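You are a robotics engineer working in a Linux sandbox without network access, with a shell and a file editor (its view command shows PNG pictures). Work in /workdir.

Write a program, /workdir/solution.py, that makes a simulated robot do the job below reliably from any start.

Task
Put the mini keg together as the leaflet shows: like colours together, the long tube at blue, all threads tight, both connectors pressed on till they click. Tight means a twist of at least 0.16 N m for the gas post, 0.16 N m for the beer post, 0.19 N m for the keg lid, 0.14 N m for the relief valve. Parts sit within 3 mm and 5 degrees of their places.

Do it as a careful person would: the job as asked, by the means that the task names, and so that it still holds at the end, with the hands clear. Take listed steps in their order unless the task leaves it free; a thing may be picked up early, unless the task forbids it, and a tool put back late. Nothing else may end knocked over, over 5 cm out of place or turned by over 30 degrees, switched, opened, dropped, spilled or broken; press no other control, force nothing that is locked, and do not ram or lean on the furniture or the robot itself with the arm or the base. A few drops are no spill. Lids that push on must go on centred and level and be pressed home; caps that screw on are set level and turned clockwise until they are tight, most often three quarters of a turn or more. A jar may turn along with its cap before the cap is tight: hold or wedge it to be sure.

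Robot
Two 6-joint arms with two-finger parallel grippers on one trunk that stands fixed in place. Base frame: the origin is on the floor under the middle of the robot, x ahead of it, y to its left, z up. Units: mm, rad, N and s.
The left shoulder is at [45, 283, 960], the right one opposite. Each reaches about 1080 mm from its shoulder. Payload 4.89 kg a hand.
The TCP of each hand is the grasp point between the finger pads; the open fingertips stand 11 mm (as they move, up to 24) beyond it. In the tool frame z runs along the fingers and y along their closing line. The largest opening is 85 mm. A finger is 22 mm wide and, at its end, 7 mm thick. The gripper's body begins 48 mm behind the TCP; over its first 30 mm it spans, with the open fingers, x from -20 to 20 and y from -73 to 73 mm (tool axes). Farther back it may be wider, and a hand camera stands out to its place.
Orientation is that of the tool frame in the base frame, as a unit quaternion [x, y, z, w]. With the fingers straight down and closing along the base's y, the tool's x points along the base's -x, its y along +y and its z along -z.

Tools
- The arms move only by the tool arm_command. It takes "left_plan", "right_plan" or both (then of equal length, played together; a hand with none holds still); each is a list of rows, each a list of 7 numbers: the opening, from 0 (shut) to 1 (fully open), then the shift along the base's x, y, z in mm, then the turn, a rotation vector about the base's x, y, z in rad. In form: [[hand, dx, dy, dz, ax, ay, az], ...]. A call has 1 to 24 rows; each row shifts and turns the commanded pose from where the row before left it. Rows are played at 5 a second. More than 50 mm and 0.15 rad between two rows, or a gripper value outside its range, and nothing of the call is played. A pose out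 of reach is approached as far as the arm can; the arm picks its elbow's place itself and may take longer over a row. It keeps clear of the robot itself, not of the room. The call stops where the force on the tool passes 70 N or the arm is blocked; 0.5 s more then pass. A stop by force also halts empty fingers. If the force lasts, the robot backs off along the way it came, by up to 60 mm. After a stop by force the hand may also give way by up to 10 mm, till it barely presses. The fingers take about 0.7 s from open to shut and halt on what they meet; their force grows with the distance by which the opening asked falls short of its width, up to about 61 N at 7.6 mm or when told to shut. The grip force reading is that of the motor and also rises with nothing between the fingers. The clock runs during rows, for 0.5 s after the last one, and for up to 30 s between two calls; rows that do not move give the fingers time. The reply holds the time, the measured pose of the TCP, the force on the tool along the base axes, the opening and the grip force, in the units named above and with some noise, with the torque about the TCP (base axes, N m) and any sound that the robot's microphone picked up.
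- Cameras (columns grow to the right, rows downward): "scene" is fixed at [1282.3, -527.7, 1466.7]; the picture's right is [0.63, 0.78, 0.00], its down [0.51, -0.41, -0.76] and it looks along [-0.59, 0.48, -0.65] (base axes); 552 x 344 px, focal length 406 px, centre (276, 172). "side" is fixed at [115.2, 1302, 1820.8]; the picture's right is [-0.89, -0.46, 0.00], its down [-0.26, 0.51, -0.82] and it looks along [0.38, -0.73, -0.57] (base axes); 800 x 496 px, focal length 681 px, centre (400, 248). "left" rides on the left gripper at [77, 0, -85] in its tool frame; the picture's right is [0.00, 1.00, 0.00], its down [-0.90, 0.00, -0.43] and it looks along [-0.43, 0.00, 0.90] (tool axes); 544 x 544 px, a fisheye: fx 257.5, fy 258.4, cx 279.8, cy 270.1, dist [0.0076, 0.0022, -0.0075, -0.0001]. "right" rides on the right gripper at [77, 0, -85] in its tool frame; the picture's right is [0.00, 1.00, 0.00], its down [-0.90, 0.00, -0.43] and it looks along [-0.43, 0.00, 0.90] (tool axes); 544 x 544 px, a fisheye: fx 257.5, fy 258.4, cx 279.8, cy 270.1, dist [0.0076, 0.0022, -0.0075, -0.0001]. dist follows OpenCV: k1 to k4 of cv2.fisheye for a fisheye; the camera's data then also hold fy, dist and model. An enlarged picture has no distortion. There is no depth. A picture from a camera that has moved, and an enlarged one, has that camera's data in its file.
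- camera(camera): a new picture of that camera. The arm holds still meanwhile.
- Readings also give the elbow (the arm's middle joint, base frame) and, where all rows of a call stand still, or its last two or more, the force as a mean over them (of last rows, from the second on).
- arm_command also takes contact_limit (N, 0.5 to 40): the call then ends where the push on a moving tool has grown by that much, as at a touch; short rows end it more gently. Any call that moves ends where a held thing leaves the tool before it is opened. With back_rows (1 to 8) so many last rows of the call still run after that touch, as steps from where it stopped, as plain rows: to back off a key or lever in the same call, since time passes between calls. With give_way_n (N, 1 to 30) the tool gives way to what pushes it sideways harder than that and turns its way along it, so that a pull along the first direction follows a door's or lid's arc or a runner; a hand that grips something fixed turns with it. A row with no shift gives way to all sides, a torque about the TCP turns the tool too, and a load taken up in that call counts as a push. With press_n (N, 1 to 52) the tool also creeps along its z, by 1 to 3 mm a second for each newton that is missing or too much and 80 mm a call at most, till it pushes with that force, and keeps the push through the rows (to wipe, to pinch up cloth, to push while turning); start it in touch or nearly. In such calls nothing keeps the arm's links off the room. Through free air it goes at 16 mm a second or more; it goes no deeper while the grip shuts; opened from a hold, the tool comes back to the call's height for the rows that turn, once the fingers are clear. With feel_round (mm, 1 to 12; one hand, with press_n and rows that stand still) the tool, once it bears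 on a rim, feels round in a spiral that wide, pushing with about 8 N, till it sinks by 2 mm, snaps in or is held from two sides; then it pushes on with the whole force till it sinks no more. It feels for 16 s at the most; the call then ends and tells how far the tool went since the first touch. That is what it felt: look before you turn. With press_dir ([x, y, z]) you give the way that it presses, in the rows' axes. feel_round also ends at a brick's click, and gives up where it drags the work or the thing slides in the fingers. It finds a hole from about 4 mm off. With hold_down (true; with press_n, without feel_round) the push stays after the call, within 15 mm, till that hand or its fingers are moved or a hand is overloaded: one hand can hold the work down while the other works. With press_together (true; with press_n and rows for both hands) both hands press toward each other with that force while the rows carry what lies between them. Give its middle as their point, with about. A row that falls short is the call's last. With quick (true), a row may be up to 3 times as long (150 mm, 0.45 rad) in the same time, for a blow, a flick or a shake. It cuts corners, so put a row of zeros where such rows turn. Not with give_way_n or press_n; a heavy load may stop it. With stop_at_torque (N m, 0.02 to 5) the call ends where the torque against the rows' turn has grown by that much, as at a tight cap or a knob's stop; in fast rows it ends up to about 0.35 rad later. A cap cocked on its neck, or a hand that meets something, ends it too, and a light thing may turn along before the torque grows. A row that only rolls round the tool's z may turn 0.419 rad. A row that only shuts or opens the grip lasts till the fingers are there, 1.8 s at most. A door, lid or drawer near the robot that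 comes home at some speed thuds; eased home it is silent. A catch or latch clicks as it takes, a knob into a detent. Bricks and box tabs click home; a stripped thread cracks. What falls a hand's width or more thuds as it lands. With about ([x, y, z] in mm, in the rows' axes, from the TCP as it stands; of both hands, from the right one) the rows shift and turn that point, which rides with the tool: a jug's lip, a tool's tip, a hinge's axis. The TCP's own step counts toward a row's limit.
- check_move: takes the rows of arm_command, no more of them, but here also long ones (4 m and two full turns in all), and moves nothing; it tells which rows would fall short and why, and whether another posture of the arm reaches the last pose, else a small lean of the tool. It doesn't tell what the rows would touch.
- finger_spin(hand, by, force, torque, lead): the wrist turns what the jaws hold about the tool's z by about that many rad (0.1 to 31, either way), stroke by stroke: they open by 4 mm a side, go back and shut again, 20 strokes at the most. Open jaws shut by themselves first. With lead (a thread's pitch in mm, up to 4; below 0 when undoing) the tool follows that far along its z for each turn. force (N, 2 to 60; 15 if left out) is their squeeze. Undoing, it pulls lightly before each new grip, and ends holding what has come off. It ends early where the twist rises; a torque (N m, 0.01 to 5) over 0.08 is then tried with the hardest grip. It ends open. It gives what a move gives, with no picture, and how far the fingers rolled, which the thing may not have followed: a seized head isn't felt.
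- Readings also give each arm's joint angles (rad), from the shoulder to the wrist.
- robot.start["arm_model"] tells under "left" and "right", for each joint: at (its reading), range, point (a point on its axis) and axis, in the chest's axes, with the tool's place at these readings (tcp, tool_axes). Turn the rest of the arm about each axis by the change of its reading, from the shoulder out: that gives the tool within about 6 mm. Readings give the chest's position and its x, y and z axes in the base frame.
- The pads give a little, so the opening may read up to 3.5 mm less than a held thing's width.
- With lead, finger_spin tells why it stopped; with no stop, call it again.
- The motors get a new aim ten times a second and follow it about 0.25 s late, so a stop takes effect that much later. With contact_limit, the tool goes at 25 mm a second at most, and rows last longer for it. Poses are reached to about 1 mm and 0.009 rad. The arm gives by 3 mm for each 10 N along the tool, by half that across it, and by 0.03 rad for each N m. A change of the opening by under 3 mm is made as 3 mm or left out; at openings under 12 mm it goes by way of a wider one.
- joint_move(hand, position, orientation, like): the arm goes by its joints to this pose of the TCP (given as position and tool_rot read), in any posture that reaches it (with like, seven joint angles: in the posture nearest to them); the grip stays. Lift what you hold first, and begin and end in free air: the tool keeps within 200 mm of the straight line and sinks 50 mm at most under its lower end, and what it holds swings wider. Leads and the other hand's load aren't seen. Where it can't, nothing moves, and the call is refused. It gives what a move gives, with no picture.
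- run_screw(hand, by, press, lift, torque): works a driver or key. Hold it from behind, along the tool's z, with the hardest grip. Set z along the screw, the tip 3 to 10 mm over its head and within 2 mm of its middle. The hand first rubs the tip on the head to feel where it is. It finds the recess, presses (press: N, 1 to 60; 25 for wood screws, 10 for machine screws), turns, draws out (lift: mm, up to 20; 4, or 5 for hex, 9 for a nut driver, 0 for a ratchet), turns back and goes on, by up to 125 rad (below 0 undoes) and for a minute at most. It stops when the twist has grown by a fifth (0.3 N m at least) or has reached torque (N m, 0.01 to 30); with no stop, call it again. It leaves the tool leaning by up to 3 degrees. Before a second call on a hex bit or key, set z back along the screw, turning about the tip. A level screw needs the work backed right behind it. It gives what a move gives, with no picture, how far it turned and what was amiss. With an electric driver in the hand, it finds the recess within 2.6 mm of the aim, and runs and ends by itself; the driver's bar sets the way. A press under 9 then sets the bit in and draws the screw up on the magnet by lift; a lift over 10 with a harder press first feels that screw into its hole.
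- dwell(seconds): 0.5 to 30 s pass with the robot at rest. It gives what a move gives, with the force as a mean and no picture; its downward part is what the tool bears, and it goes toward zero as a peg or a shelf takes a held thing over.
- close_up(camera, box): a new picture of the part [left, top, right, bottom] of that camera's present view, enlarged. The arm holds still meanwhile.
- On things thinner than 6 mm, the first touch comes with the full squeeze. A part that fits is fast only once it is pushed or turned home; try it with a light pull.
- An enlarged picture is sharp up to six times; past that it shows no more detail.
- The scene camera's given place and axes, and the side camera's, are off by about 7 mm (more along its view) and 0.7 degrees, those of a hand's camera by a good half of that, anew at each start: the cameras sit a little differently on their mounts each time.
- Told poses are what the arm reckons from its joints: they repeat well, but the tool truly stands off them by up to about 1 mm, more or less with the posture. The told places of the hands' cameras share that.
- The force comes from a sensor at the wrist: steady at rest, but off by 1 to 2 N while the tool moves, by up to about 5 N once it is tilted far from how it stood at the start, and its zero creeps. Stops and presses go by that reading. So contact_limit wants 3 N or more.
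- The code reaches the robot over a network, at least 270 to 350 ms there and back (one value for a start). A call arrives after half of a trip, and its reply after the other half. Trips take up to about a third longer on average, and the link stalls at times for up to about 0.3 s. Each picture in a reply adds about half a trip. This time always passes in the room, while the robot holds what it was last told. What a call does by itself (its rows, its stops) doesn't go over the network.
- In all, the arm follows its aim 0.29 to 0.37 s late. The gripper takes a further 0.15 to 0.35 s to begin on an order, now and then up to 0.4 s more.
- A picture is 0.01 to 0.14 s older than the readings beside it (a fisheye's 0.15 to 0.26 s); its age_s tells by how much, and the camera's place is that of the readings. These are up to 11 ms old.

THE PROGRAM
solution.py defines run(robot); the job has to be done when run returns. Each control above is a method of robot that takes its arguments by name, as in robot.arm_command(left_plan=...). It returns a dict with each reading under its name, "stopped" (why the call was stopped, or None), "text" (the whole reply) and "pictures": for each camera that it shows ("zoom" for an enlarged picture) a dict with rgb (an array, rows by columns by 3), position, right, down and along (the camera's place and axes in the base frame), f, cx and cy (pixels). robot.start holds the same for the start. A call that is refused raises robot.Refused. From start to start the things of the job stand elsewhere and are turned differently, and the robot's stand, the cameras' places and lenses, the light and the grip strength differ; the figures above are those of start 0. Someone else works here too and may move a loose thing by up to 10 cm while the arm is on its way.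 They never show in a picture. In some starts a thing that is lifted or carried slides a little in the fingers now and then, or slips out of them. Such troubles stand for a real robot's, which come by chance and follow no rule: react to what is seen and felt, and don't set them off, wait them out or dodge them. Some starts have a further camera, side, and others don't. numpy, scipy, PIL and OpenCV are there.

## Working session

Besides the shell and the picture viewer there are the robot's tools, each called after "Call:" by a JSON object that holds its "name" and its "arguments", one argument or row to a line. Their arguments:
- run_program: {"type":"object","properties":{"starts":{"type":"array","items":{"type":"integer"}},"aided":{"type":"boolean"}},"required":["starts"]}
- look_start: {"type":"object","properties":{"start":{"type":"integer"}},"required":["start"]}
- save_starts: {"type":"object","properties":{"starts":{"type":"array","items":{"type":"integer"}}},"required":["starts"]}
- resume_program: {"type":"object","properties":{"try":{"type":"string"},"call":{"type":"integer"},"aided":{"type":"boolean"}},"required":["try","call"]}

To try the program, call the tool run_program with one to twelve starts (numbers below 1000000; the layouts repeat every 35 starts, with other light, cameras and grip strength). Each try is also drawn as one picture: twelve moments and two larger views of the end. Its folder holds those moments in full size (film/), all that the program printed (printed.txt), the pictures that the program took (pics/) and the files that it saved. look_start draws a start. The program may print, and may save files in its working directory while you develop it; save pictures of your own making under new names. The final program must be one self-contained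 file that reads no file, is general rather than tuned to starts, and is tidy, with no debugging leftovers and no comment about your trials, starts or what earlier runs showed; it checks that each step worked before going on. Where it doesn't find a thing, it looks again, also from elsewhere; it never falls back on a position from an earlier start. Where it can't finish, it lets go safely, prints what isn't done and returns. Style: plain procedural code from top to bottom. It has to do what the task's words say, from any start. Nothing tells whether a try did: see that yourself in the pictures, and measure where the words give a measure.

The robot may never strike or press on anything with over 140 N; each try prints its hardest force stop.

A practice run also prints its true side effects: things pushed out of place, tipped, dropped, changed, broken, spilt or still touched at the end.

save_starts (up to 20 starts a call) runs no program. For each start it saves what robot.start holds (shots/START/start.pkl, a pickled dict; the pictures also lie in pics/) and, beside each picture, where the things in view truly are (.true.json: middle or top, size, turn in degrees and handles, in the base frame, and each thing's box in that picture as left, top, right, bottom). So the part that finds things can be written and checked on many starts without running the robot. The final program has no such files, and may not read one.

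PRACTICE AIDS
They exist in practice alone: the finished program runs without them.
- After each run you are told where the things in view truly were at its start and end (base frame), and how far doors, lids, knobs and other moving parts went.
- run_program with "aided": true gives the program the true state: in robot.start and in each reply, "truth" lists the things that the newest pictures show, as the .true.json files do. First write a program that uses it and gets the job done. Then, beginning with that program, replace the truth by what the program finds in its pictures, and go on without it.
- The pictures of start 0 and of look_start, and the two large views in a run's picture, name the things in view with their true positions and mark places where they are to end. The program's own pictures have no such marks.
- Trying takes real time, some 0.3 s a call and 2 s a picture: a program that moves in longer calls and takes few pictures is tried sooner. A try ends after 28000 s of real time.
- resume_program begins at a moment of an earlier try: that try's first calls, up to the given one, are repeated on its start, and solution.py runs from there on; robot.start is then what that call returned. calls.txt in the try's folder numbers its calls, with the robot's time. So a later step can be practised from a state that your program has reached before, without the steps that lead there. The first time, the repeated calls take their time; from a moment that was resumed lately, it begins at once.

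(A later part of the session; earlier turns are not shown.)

```bash
cd /workdir && wc -l src/*.py exp/*.py && ls
```

```text
  262 src/1_base.py
  149 src/2_fit.py
  316 src/3_robot.py
  379 src/4_find.py
  158 src/5_plan.py
  243 src/6_handle.py
   27 exp/collect.py
   41 exp/common.py
   38 exp/e1.py
 1613 total
build.sh
dev
ed.py
exp
kept.py
lg.sh
lib.py
mont.py
pics
runs
shots
solution.py
src
start0
summ.py
summ2.py
```

```bash
cd /workdir && cat src/1_base.py src/3_robot.py
```

```text
"""Puts the mini keg together: dip tubes, poppets, posts, lid, relief valve, connectors.

Lengths are in mm, angles in rad. A pose is a 4 x 4 matrix. A part's frame has its
origin in the middle of its lower end and z along its axis, upward when it is fitted.
"""
import itertools

import cv2
import numpy as np
from scipy import ndimage
from scipy.spatial import cKDTree
from scipy.spatial.transform import Rotation

UP = np.array([0.0, 0.0, 1.0])
DEG = np.pi / 180


# ---------------------------------------------------------------- geometry

def unit(v):
    return v / np.maximum(np.linalg.norm(v, axis=-1, keepdims=True), 1e-9)


def length(v):
    return np.linalg.norm(v, axis=-1)


def dot(a, b):
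    return np.sum(a * b, axis=-1)


def ramp(x, zero, one):
    return np.clip((x - zero) / (one - zero), 0, 1)


def frame(place=(0, 0, 0), turn=(0, 0, 0)):
    """Poses from places and rotation vectors, one or many."""
    place, turn = np.broadcast_arrays(np.asarray(place, float), np.asarray(turn, float))
    poses = np.zeros(place.shape[:-1] + (4, 4))
    matrices = Rotation.from_rotvec(turn.reshape(-1, 3).copy()).as_matrix()
    poses[..., :3, :3] = matrices.reshape(place.shape[:-1] + (3, 3))
    poses[..., :3, 3] = place
    poses[..., 3, 3] = 1
    return poses


def about(axis, angle):
    """Poses that only turn, about the axis number 0, 1 or 2."""
    return frame(turn=np.multiply.outer(angle, np.eye(3)[axis]))


def shifted(pose, shift):
    return frame(shift) @ pose


def carry(pose, points):
    """Points given in a pose's frame, in the frame that the pose is given in."""
    return points @ np.swapaxes(pose[..., :3, :3], -1, -2) + pose[..., None, :3, 3]


def point(pose, local):
    return pose[..., :3, :3] @ np.asarray(local, float) + pose[..., :3, 3]


def turn_between(first, second):
    turn = second[..., :3, :3] @ np.swapaxes(first[..., :3, :3], -1, -2)
    return Rotation.from_matrix(turn).as_rotvec()


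def lean(pose):
    return np.arccos(np.clip(pose[..., 2, 2], -1, 1))


def wrap(angle):
    return (angle + np.pi) % (2 * np.pi) - np.pi


def grid(*axes):
    return np.stack(np.meshgrid(*axes, indexing="ij"), axis=-1).reshape(-1, len(axes)).astype(float)


def circle(count):
    return np.arange(count) * 2 * np.pi / count


inverse = np.linalg.inv


# ---------------------------------------------------------------- the things' shapes

RED, BLUE, GREEN, DARK, MINT, METAL, PLAIN = range(7)
PLATE = 140.0
GAS_PORT, BEER_PORT, NECK = np.array([(-46, -36, PLATE), (46, -36, PLATE), (0, 28, PLATE)])


def lathe(rows, pose=np.eye(4)):
    """A round body. Rows run from bottom to top: height, radius, paint up to the next row."""
    z, r, paint = np.array(rows, float).T
    run = unit(np.stack([np.diff(r), np.diff(z)], axis=1))
    return {"z": z, "r": r, "paint": paint.astype(int), "run": run, "pose": pose,
            "lengths": np.hypot(np.diff(r), np.diff(z))}


def tube_shape(top):
    return [lathe([(0, 0, DARK), (0, 2.7, METAL), (2, 3.85, METAL), (top - 6.8, 3.85, DARK), (top - 6.6, 4.05, DARK),
                   (top - 4, 4.05, METAL), (top - 3, 3.85, METAL), (top - 3, 6.85, METAL), (top, 6.85, METAL),
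                   (top, 2.5, DARK), (top, 0, DARK)])]


def post_shape(paint):
    return [lathe([(0, 0, DARK), (0, 8.6, METAL), (0, 13.5, METAL), (1.1, 13.8, METAL), (11.7, 13.8, METAL),
                   (13.1, 13.6, paint), (19.4, 13.6, METAL), (24.1, 8.5, METAL), (34.1, 8.6, paint),
                   (36.9, 8.6, METAL), (40, 8.4, METAL), (43, 7, METAL), (43, 2.7, DARK), (43, 0, DARK)])]


def connector_shape(paint, body):
    return [lathe([(0, 0, PLAIN), (0, 9.9, paint), (0, 15.5, paint), (14, 15.5, paint), (14, 12.5, body),
                   (40.5, 12.5, body), (42, 11, body), (42, 0, body)]),
            lathe([(12, 6, METAL), (20, 6, METAL), (20, 3.9, METAL), (34.5, 3.7, METAL), (34.5, 0, METAL)],
                  frame((0, 0, 31), (-np.pi / 2, 0, 0)))]


def stub_shape(paint, place):
    return lathe([(0, 16.4, paint), (0, 8.8, PLAIN), (14, 8.8, METAL), (14, 4, DARK), (14, 0, DARK)], frame(place))


def poppet_shape():
    return [lathe([(0, 0, METAL), (0, 0.8, METAL), (2.6, 2.1, METAL), (5.3, 2.1, METAL), (5.3, 4.7, METAL),
                   (21.2, 4.7, DARK), (23.2, 4.8, METAL), (26.5, 1.8, METAL), (29.5, 1.8, METAL), (29.5, 0, METAL)])]


def lid_shape():
    return [lathe([(0, 0, PLAIN), (0, 25, METAL), (0, 28.9, PLAIN), (17.3, 28.7, PLAIN), (19, 27.8, PLAIN),
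                   (20, 26.2, PLAIN), (20, 4.8, METAL), (29, 4.8, METAL), (30, 4, METAL), (30, 0, METAL)])]


def valve_shape():
    return [lathe([(0, 0, DARK), (0, 5.2, PLAIN), (0, 8, PLAIN), (12.3, 8, GREEN), (12.3, 12.5, GREEN),
                   (24, 12.6, GREEN), (25.2, 11.9, GREEN), (26, 10.6, GREEN), (26, 0, GREEN)])]


def keg_shape():
    stubs = [lathe([(0, 16.4, paint), (0, 8.8, PLAIN), (14, 8.8, METAL), (14, 4, DARK), (14, 0, DARK)], frame(port))
             for paint, port in ((RED, GAS_PORT), (BLUE, BEER_PORT))]
    return [lathe([(0, 87, PLAIN), (PLATE - 12.4, 84.3, PLAIN), (PLATE, 75.7, METAL), (PLATE, 0, METAL)]),
            lathe([(0, 25, METAL), (14, 25, METAL), (14, 21.7, PLAIN), (14, 0, PLAIN)], frame(NECK))] + stubs


# In the leaflet's order: shape, port, height of the seat over the port, and depth from the seat's mouth.
PARTS = {
    "short tube": (tube_shape(43), GAS_PORT, -26, 40),
    "long tube": (tube_shape(141), BEER_PORT, -124, 138),
    "gas poppet": (poppet_shape(), GAS_PORT, 11.7, 5.3),
    "beer poppet": (poppet_shape(), BEER_PORT, 11.7, 5.3),
    "gas post": (post_shape(RED), GAS_PORT, 0.5, 41),
    "beer post": (post_shape(BLUE), BEER_PORT, 0.5, 41),
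    "lid": (lid_shape(), NECK, 0.5, 14),
    "valve": (valve_shape(), NECK, 20.5, 10),
    "gas connector": (connector_shape(RED, METAL), GAS_PORT, 22, 22),
    "beer connector": (connector_shape(BLUE, DARK), BEER_PORT, 22, 22),
}


def inside(shape, points):
    """Which points, given in the shape's frame, lie in it."""
    found = np.zeros(points.shape[:-1], bool)
    for body in shape:
        local = (points - body["pose"][:3, 3]) @ body["pose"][:3, :3]
        heights = body["z"] + 1e-6 * np.arange(len(body["z"]))
        radius = np.interp(local[..., 2], heights, body["r"], left=0, right=0)
        found |= np.hypot(local[..., 0], local[..., 1]) < radius - 0.05
    return found


def hidden(shape, points, eye):
    steps = np.geomspace(0.6, 70, 20)[:, None, None]
    return inside(shape, points + steps * unit(eye - points)).any(axis=0)


def revolve(angle, radial, axial):
    return np.stack(np.broadcast_arrays(radial * np.cos(angle), radial * np.sin(angle), axial), axis=-1)


def along_profile(body, spacing, most=1000):
    """Even steps along a body's profile: segment number, height, radius."""
    counts = np.minimum(np.round(body["lengths"] / spacing + 0.3), most).astype(int)
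    segment = np.repeat(np.arange(len(counts)), counts)
    share = np.concatenate([(np.arange(n) + 0.5) / max(n, 1) for n in counts])
    return (segment, body["z"][segment] + share * np.diff(body["z"])[segment],
            body["r"][segment] + share * np.diff(body["r"])[segment])


def round_rings(radii, spacing):
    """Even steps round circles: circle number, angle."""
    counts = np.ceil(2 * np.pi * radii / spacing).astype(int)
    return np.repeat(np.arange(len(counts)), counts), np.concatenate([circle(n) for n in counts if n])


def skin(shape, spacing):
    """Points spread over a shape's surface, with their normals and paints."""
    pieces = []
    for body in shape:
        segment, z, r = along_profile(body, spacing)
        ring, angle = round_rings(r, spacing)
        run = body["run"][segment[ring]]
        pieces.append((carry(body["pose"], revolve(angle, r[ring], z[ring])),
                       revolve(angle, run[:, 1], -run[:, 0]) @ body["pose"][:3, :3].T,
                       body["paint"][segment[ring]]))
    points, normals, paints = (np.concatenate(column) for column in zip(*pieces))
    bare = ~inside(shape, points + 0.5 * normals)
    return points[bare], normals[bare], paints[bare]


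def paint_marks(shape):
    """Some points of each paint on a shape, with normals and paints."""
    points, normals, paints = skin(shape, 1.5)
    paints = np.minimum(paints, METAL)
    shuffled = np.random.default_rng(0).permutation(len(paints))
    chosen = np.concatenate([shuffled[paints[shuffled] == paint][:120 if paint == METAL else 50] for paint in set(paints)])
    return points[chosen], normals[chosen], paints[chosen]


def outline(shape, eye, spacing):
    """The edges that a shape shows to an eye: points, tangents, a way across, the paints on both sides."""
    pieces = []
    for body in shape:
        local_eye = point(inverse(body["pose"]), eye)
        ring, angle = round_rings(body["r"], spacing)
        points = revolve(angle, body["r"][ring], body["z"][ring])
        facing, across, paints = [], [], []
        for segment in (ring - 1, ring):
            real = (segment >= 0) & (segment < len(body["run"]))
            run = body["run"][segment * real]
            facing.append(real & (dot(revolve(angle, run[:, 1], -run[:, 0]), unit(local_eye - points)) > 0.02))
            across.append(revolve(angle, run[:, 0], run[:, 1]) * facing[-1][:, None])
            paints.append(np.where(facing[-1], body["paint"][segment * real], PLAIN))
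        shows = (facing[0] | facing[1]) & ((paints[0] != paints[1]) | (dot(across[0], across[1]) < 0.75))
        rims = [x[shows] for x in (points, revolve(angle + np.pi / 2, 1, 0), across[0] + across[1],
                                   np.stack(paints, axis=1))]

        segment, z, r = along_profile(body, spacing, 20)
        outward, upward = body["run"][segment, 1], -body["run"][segment, 0]
        graze = (outward * r + upward * (z - local_eye[2])) / (outward * length(local_eye[:2]) + 1e-9)
        keep = np.tile(np.flatnonzero((abs(graze) < 1) & (outward > 0.05)), 2)
        sign = np.repeat([-1, 1], len(keep) // 2)
        angle = np.arctan2(local_eye[1], local_eye[0]) + sign * np.arccos(graze[keep])
        flanks = [revolve(angle, r[keep], z[keep]), revolve(angle, -upward[keep], outward[keep]),
                  revolve(angle, outward[keep], upward[keep]),
                  np.stack([body["paint"][segment[keep]], np.full(len(keep), PLAIN)], axis=1)]
        axes = body["pose"][:3, :3].T
        for points, tangents, across, paints in (rims, flanks):
            pieces.append((carry(body["pose"], points), tangents @ axes, across @ axes, paints))
    columns = [np.concatenate(column) for column in zip(*pieces)]
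    seen = ~hidden(shape, columns[0], eye)
    return [column[seen] for column in columns]


def straight_edges(ends, eye, count, paints):
    """Straight edges, given by their ends, in the form that outline gives."""
    points = np.linspace(ends[:, 0], ends[:, 1], count, axis=1).reshape(-1, 3)
    tangents = np.repeat(unit(ends[:, 1] - ends[:, 0]), count, axis=0)
    return points, tangents, unit(np.cross(tangents, eye - points)), np.tile(paints, (len(points), 1))


# ---------------------------------------------------------------- the arms

HANDS = ("left", "right")
OTHER = {"left": "right", "right": "left"}
SIDE = {"left": 1, "right": -1}
UPPER_ARM, FOREARM, WRIST_OFFSET, WRIST_LINK, HAND_LENGTH = 425.0, 392.0, 134.0, 100.0, 242.0
WIDEST = 85.0
DOWNWARD = about(1, np.pi)
CAMERA_MOUNT = frame((77, 0, -85), (0, -np.arcsin(0.43), 0)) @ about(2, np.pi / 2)

cell = {}  # all that is known of the robot and the things on the table


def shoulder(hand):
    return np.add(cell["reading"]["chest position"], (60, 420 * SIDE[hand], 0))


def posture(hand, poses):
    """For tool poses: the angles pan, pitch, sway and roll, the arm's stretch, and the wrist's joints."""
    along = poses[..., :3, 2]
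    centre = poses[..., :3, 3] - HAND_LENGTH * along
    way = centre - shoulder(hand)
    pan = np.arctan2(way[..., 1], way[..., 0]) + SIDE[hand] * np.arcsin(np.minimum(WRIST_OFFSET / length(way[..., :2]), 1))
    out, left = revolve(pan, 1, 0), revolve(pan + np.pi / 2, 1, 0)
    link = unit(np.cross(along, left))
    angles = np.stack([pan, -np.arctan2(link[..., 2], dot(link, out)), np.arcsin(np.clip(dot(along, left), -1, 1)),
                       np.arctan2(dot(link, poses[..., :3, 1]), -dot(link, poses[..., :3, 0]))], axis=-1)
    bend = centre - WRIST_LINK * link
    forearm_end = bend + SIDE[hand] * WRIST_OFFSET * left
    return angles, length(forearm_end - shoulder(hand)), np.stack([centre, bend, forearm_end], axis=-2)


def strain(hand, poses):
    """How near poses are to the arm's limits: 0 when easy, 1 or more when out of reach."""
    angles, stretch, _ = posture(hand, poses)
    pan, pitch, sway, roll = np.moveaxis(angles, -1, 0)
    return np.max([0 * pan, (stretch - 760) / 50, (380 - stretch) / 100, (pitch - 0.7) / 0.4, (-pitch - 1.2) / 0.4,
                   (abs(sway) - 0.8) / 0.35, (abs(roll) - 2.5) / 0.35, (abs(pan) - 1.7) / 0.3], axis=0)


def fingertip(opening):
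    """How far the fingertips stand beyond the TCP."""
    return np.sqrt(55.1 ** 2 - (opening / 2 - 6.6) ** 2) - 30.3


def hand_balls(opening):
    """Balls that fill the hand, in the tool frame: rows of x, y, z and radius."""
    half, tip = opening / 2, fingertip(opening)
    finger = np.concatenate([grid((-7.7, -2.6, 2.6, 7.7), [half + 3.3], tip - np.linspace(3.3, 34, 6), [3.3]),
                             grid((-10.9, 10.9), (half, half + 6.6), [tip], [0]),
                             grid((-3, 3), [half + 7], tip - np.array([17, 23]), [5]),
                             grid((-2, 2), [half + 8], tip - np.array([30, 37]), [7]),
                             grid((-8, 8), [half + 12], [tip - 48], [11]),
                             grid((-7, 7), [half + 17], [tip - 62], [14]),
                             grid((-3, 3), [half / 2 + 32], [tip - 82], [19]),
                             [(0, 18, -70, 24)]])
    body = [(0, 0, -115, 48), (0, 0, -160, 50), (0, 0, -200, 50), (80, 0, -92, 30), (50, 0, -115, 32)]
    return np.concatenate([finger, finger * [1, -1, 1, 1], body])


# ---------------------------------------------------------------- keeping clear

TABLE = 740.0
BOARD_SIZE = np.array([260.0, 160.0, 9.0])


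def depth_in(oblong, size, points):
    """How far inside an oblong's rim points are, seen from above; below zero outside it."""
    local = (points - oblong[:3, 3]) @ oblong[:3, :2]
    return np.min(size[:2] / 2 - abs(local), axis=-1)


def ground(points, radius=0.0):
    """The height of the table or board under points."""
    raised = np.zeros(np.shape(points)[:-1], bool)
    for board in cell["boards"]:
        raised = raised | (depth_in(board, BOARD_SIZE, points) > -radius)
    return TABLE + BOARD_SIZE[2] * raised


def known_clouds(without):
    """Points on all that is known to stand on the table, but for some things."""
    return cell["fixtures"] + [carry(thing["pose"], thing["cloud"]) for name, thing in cell["things"].items()
                               if name not in without and thing["pose"] is not None]


def obstacles(hand, without=()):
    """A search tree of points on everything that a hand has to keep off."""
    idle = tool_pose(OTHER[hand])
    column = revolve(circle(16)[:, None], 120, np.arange(-30, 330, 40)).reshape(-1, 3)
    clouds = [column + idle[:3, 3], column + posture(OTHER[hand], idle)[2][1] - 60 * UP]
    return cKDTree(np.concatenate(clouds + known_clouds(without)), balanced_tree=False)


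def clearance(hand, poses, opening, tree, floor=True):
    """For each tool pose, the gap left by hand, wrist and load; at most 40 mm."""
    balls = hand_balls(opening)
    if cell["held"]:
        thing = cell["things"][cell["held"]]
        load = carry(thing["grip"], thing["cloud"][::6])
        balls = np.concatenate([balls, np.column_stack([load, np.zeros(len(load))])])
    return ball_clearance(hand, poses, balls, tree, floor)


def ball_clearance(hand, poses, balls, tree, floor):
    centres = np.concatenate([carry(poses, balls[:, :3]), posture(hand, poses)[2]], axis=-2)
    radii = np.concatenate([balls[:, 3], (72, 72, 72)])
    gaps = np.full(centres.shape[:-1], 40.0)
    for group in (radii < 10, radii >= 10):
        gaps[..., group] = tree.query(centres[..., group, :], distance_upper_bound=radii[group].max() + 40)[0] - radii[group]
    above = centres[..., 2] - radii - ground(centres, radii)
    return np.minimum(np.minimum(gaps, np.where(floor | (radii >= 10), above, 40)).min(axis=-1), 40)


# ---------------------------------------------------------------- moving

def tool_pose(hand):
    reading = cell["reading"]
    return frame(reading[hand + "_position"], Rotation.from_quat(reading[hand + "_tool_rot"]).as_rotvec())


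def jaw_gap(hand):
    return cell["reading"][hand + "_gripper_width"]


def between(hand, start, goal, shift=40.0, turn=0.14):
    """Poses from one to another, in a straight line, with the wrist's joints turning evenly."""
    angles = posture(hand, np.stack([start, goal]))[0]
    count = int(max(length(goal[:3, 3] - start[:3, 3]) / shift, length(turn_between(start, goal)) / turn)) + 1
    while True:
        steps = np.linspace(angles[0], angles[1], count + 1)
        poses = frame(np.linspace(start[:3, 3], goal[:3, 3], count + 1),
                      Rotation.from_euler("ZYX", steps[:, :3]).as_rotvec()) @ DOWNWARD @ about(2, steps[:, 3])
        if length(turn_between(poses[:-1], poses[1:])).max() <= turn:
            return poses
        count += 1


def play(hand, steps, **options):
    """Plays rows of shifts and turns; tells why they were stopped, or None."""
    rows = [[cell["opening"][hand] / WIDEST] + [float(value) for value in step] for step in steps]
    for first in range(0, len(rows), 24):
        cell["reading"] = cell["robot"].arm_command(**{hand + "_plan": rows[first:first + 24]}, **options)
        if cell["reading"]["stopped"]:
            break
    return cell["reading"]["stopped"]


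def move(hand, *goals, speed=40.0, rest=0, **options):
    """Moves through poses by `speed` mm a row, then stands for `rest` rows."""
    steps = []
    for start, goal in zip((tool_pose(hand),) + goals, goals):
        poses = between(hand, start, goal, speed)
        steps += [np.zeros(6)] * bool(steps)
        steps += list(np.column_stack([np.diff(poses[:, :3, 3], axis=0), turn_between(poses[:-1], poses[1:])]))
    return play(hand, steps + [np.zeros(6)] * rest, **options)


def creep(hand, goal, tolerance=0.3):
    """Goes to a near pose and corrects what the arm leaves over."""
    for _ in range(4):
        move(hand, goal, speed=15, rest=1)
        if length(tool_pose(hand)[:3, 3] - goal[:3, 3]) < tolerance:
            break


def set_jaws(hand, opening):
    cell["opening"][hand] = float(np.clip(opening, 0, WIDEST))
    play(hand, np.zeros((3, 6)))


def route(hand, goal, tree):
    """Corner poses of a free way to a goal, or None."""
    start = tool_pose(hand)
    opening = max(jaw_gap(hand), cell["opening"][hand])
    margins = np.minimum(clearance(hand, np.stack([start, goal]), opening, tree) - 2, 22)
    lowest = min(start[2, 3], goal[2, 3])
    for height, pull in [(0, 0)] + list(itertools.product(np.arange(lowest + 40, TABLE + 480, 50), (0, 60, 150))):
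        corners = [goal]
        if height:
            corners = [shifted(end, max(height - end[2, 3], 0) * UP + pull * unit((shoulder(hand) - end[:3, 3]) * (1, 1, 0)))
                       for end in (start, goal) if pull or height > end[2, 3]] + corners
        poses = np.concatenate([between(hand, a, b, 15, 0.12) for a, b in zip([start] + corners, corners)])
        if strain(hand, poses).max() > max(1.05, strain(hand, start) + 0.01):
            continue
        gone = np.cumsum(np.append(0, length(np.diff(point(poses, (80, 0, 0)), axis=0))))
        needed = np.minimum(np.minimum(margins[0] + 0.15 * gone, margins[1] + 0.15 * (gone[-1] - gone)), 22)
        if np.all(clearance(hand, poses, opening, tree) >= needed):
            return corners
    return None


def park(hand):
    home = frame(shoulder(hand) + (380, 20 * SIDE[hand], 150)) @ DOWNWARD
    if length(tool_pose(hand)[:3, 3] - home[:3, 3]) > 10:
        move(hand, *(route(hand, home, obstacles(hand)) or [shifted(tool_pose(hand), 100 * UP), home]))


def travel(hand, goal, rest=0):
    """Takes the hand round all obstacles to a pose; tells whether it got there."""
    park(OTHER[hand])
    corners = route(hand, goal, obstacles(hand))
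    if corners is None:
        return False
    move(hand, *corners, speed=32 if cell["held"] else 48, rest=rest)
    reached = tool_pose(hand)
    return length(reached[:3, 3] - goal[:3, 3]) < 5 and length(turn_between(reached, goal)) < 0.03


# ---------------------------------------------------------------- looking

def snapshot(hand, target, radius):
    """An enlarged picture, by a hand's camera, of what lies within a radius of a point."""
    tool, lens = tool_pose(hand), cell["lens"][hand]
    lens["pose"] = tool @ cell["mount"][hand]
    size = np.array(lens["rgb"].shape[1::-1])
    half = np.clip(radius * pixels_per_mm(lens, target), size[0] / 12, size[0] / 3)
    middle = np.clip(project(lens, target), half, size - half)
    box = [int(value) for value in (*(middle - half), *(middle + half))]
    picture = cell["robot"].close_up(camera=hand, box=box)["pictures"]["zoom"]
    aim = inverse(tool @ CAMERA_MOUNT) @ camera_pose(picture)
    aim[:3, 3] = 0
    view = make_view(picture, lens["pose"] @ aim, cell["cast"][hand])
    view.update(hand=hand, tool=tool, opening=jaw_gap(hand))
    balls = hand_balls(view["opening"])
    balls = balls[balls[:, 2] > -80]
    blot(view["free"], view, carry(tool, balls[:, :3]), balls[:, 3] + 0.5, 0)
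    view["beside fingers"] = view["free"].copy()
    if cell["held"]:
        thing = cell["things"][cell["held"]]
        blot(view["free"], view, carry(tool @ thing["grip"], thing["cloud"]), 1.5, 0)
    return view


def pad_edges(view, eye):
    """The straight edges of the finger pads, in the tool frame, in the form that outline gives."""
    half, tip = view["opening"] / 2, fingertip(view["opening"])
    ends = np.array([[(-10.9, 0, -5), (-10.9, 0, -36)], [(-6, 0, 0), (6, 0, 0)], [(10.9, 6.6, -5), (10.9, 6.6, -36)],
                     [(10.9, 1.4, -5), (10.9, 1.4, -36)], [(10.05, 1, -2.3), (10.05, 5.6, -2.3)],
                     [(10.9, 2.5, -37.3), (10.9, 6, -37.3)], [(-10.9, 0.5, -37.3), (-10.9, 3, -37.3)]]) + (0, half, tip)
    return straight_edges(np.concatenate([ends, ends * (1, -1, 1)]), eye, 10, (PLAIN, PLAIN))


def find_pads(views):
    """The tool's pose as pictures of its fingers show it, and how well it fits."""
    middle, spread = np.array([0, 0, 5.0]), np.array([8, 8, 8, 0.008, 0.008, 0.008])
    guesses = views[0]["tool"] @ frame(grid((-6, 0, 6), (-6, 0, 6), (-7, 0, 7)) @ CAMERA_MOUNT[:3, :3].T)
    rough = max((fit(views, pad_edges, guess, middle, spread, (4, 2, 1)) for guess in guesses), key=lambda found: found[1])
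    return fit(views, pad_edges, rough[0], middle, 3 * spread, (1, 0.7, 0.7))


def calibrate(hand):
    """Finds how the camera truly sits on its hand, from pictures of the fingers."""
    views = []
    for opening in (17, WIDEST):
        set_jaws(hand, opening)
        play(hand, np.zeros((2, 6)))
        views.append(snapshot(hand, point(tool_pose(hand), (0, 0, 0)), 55))
    for view in views:
        view["pose"] = views[0]["tool"] @ inverse(view["tool"]) @ view["pose"]
        view["free"][:] = 1
    seen, match = find_pads(views)
    if match > 0.2:
        cell["mount"][hand] = inverse(seen) @ views[0]["tool"] @ cell["mount"][hand]
    return match > 0.2


def viewpoints(hand, target, distance, wish):
    """Tool poses from which the hand's camera sees a point, best first; wish prices the ways of looking."""
    turns = grid(circle(18), np.array([-15, 0, 15, 30, 45]) * DEG, np.array([-25, 0, 25]) * DEG)
    poses = about(2, turns[:, 0]) @ about(1, turns[:, 1]) @ about(0, turns[:, 2]) @ DOWNWARD
    sight = point(about(1, -(18 if distance < 250 else 5) * DEG), UP)
    poses = frame(target) @ poses @ frame(-cell["mount"][hand][:3, 3] - distance * sight)
    poses = poses[strain(hand, poses) < 0.95]
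    ways = poses[:, :3, :3] @ sight
    swing = abs(posture(hand, poses)[0] - posture(hand, tool_pose(hand))[0])[:, 1:].sum(axis=1)
    order = np.argsort(wish(ways) + 0.08 * swing + 0.2 * strain(hand, poses))
    tree = obstacles(hand)
    for pose, way in zip(poses[order], ways[order]):
        line_of_sight = target - np.outer(np.arange(50, distance, 10), way)
        if clearance(hand, pose, WIDEST, tree) > 20 and tree.query(line_of_sight)[0].min() > 18:
            yield pose


def look(hand, target, distance, radius, others=(), slant=20 * DEG):
    """Pictures a point from above, at a slant and from another side than the other views; None if it can't."""
    def wish(ways):
        price = abs(np.arccos(-ways[:, 2]) - slant)
        for view in others:
            price += 2 * np.maximum(2 * slant - length(ways - unit(target - view["pose"][:3, 3])), 0)
        return price

    for pose in itertools.islice(viewpoints(hand, target, distance, wish), 4):
        if travel(hand, pose, rest=2):
            return snapshot(hand, target, radius)
    return None


def nearest_hand(place):
    return min(HANDS, key=lambda hand: length(place - shoulder(hand)))


def describe(name, shape, pose=None):
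    cloud = np.concatenate([skin([body], 5 if body["r"].max() > 50 else 2)[0] for body in shape])
    return {"kind": name.split()[-1], "shape": shape, "cloud": cloud, "marks": paint_marks(shape), "pose": pose}


def set_up(robot):
    things = {name: describe(name, part[0]) for name, part in PARTS.items()}
    things["keg"] = describe("keg", keg_shape())
    cell.update(robot=robot, reading=robot.start, boards=[], fixtures=[], things=things, held=None,
                opening={hand: WIDEST for hand in HANDS}, mount={hand: CAMERA_MOUNT for hand in HANDS},
                cast={hand: np.zeros(2) for hand in HANDS},
                lens={hand: make_view(robot.start["pictures"][hand], None) for hand in HANDS})
```

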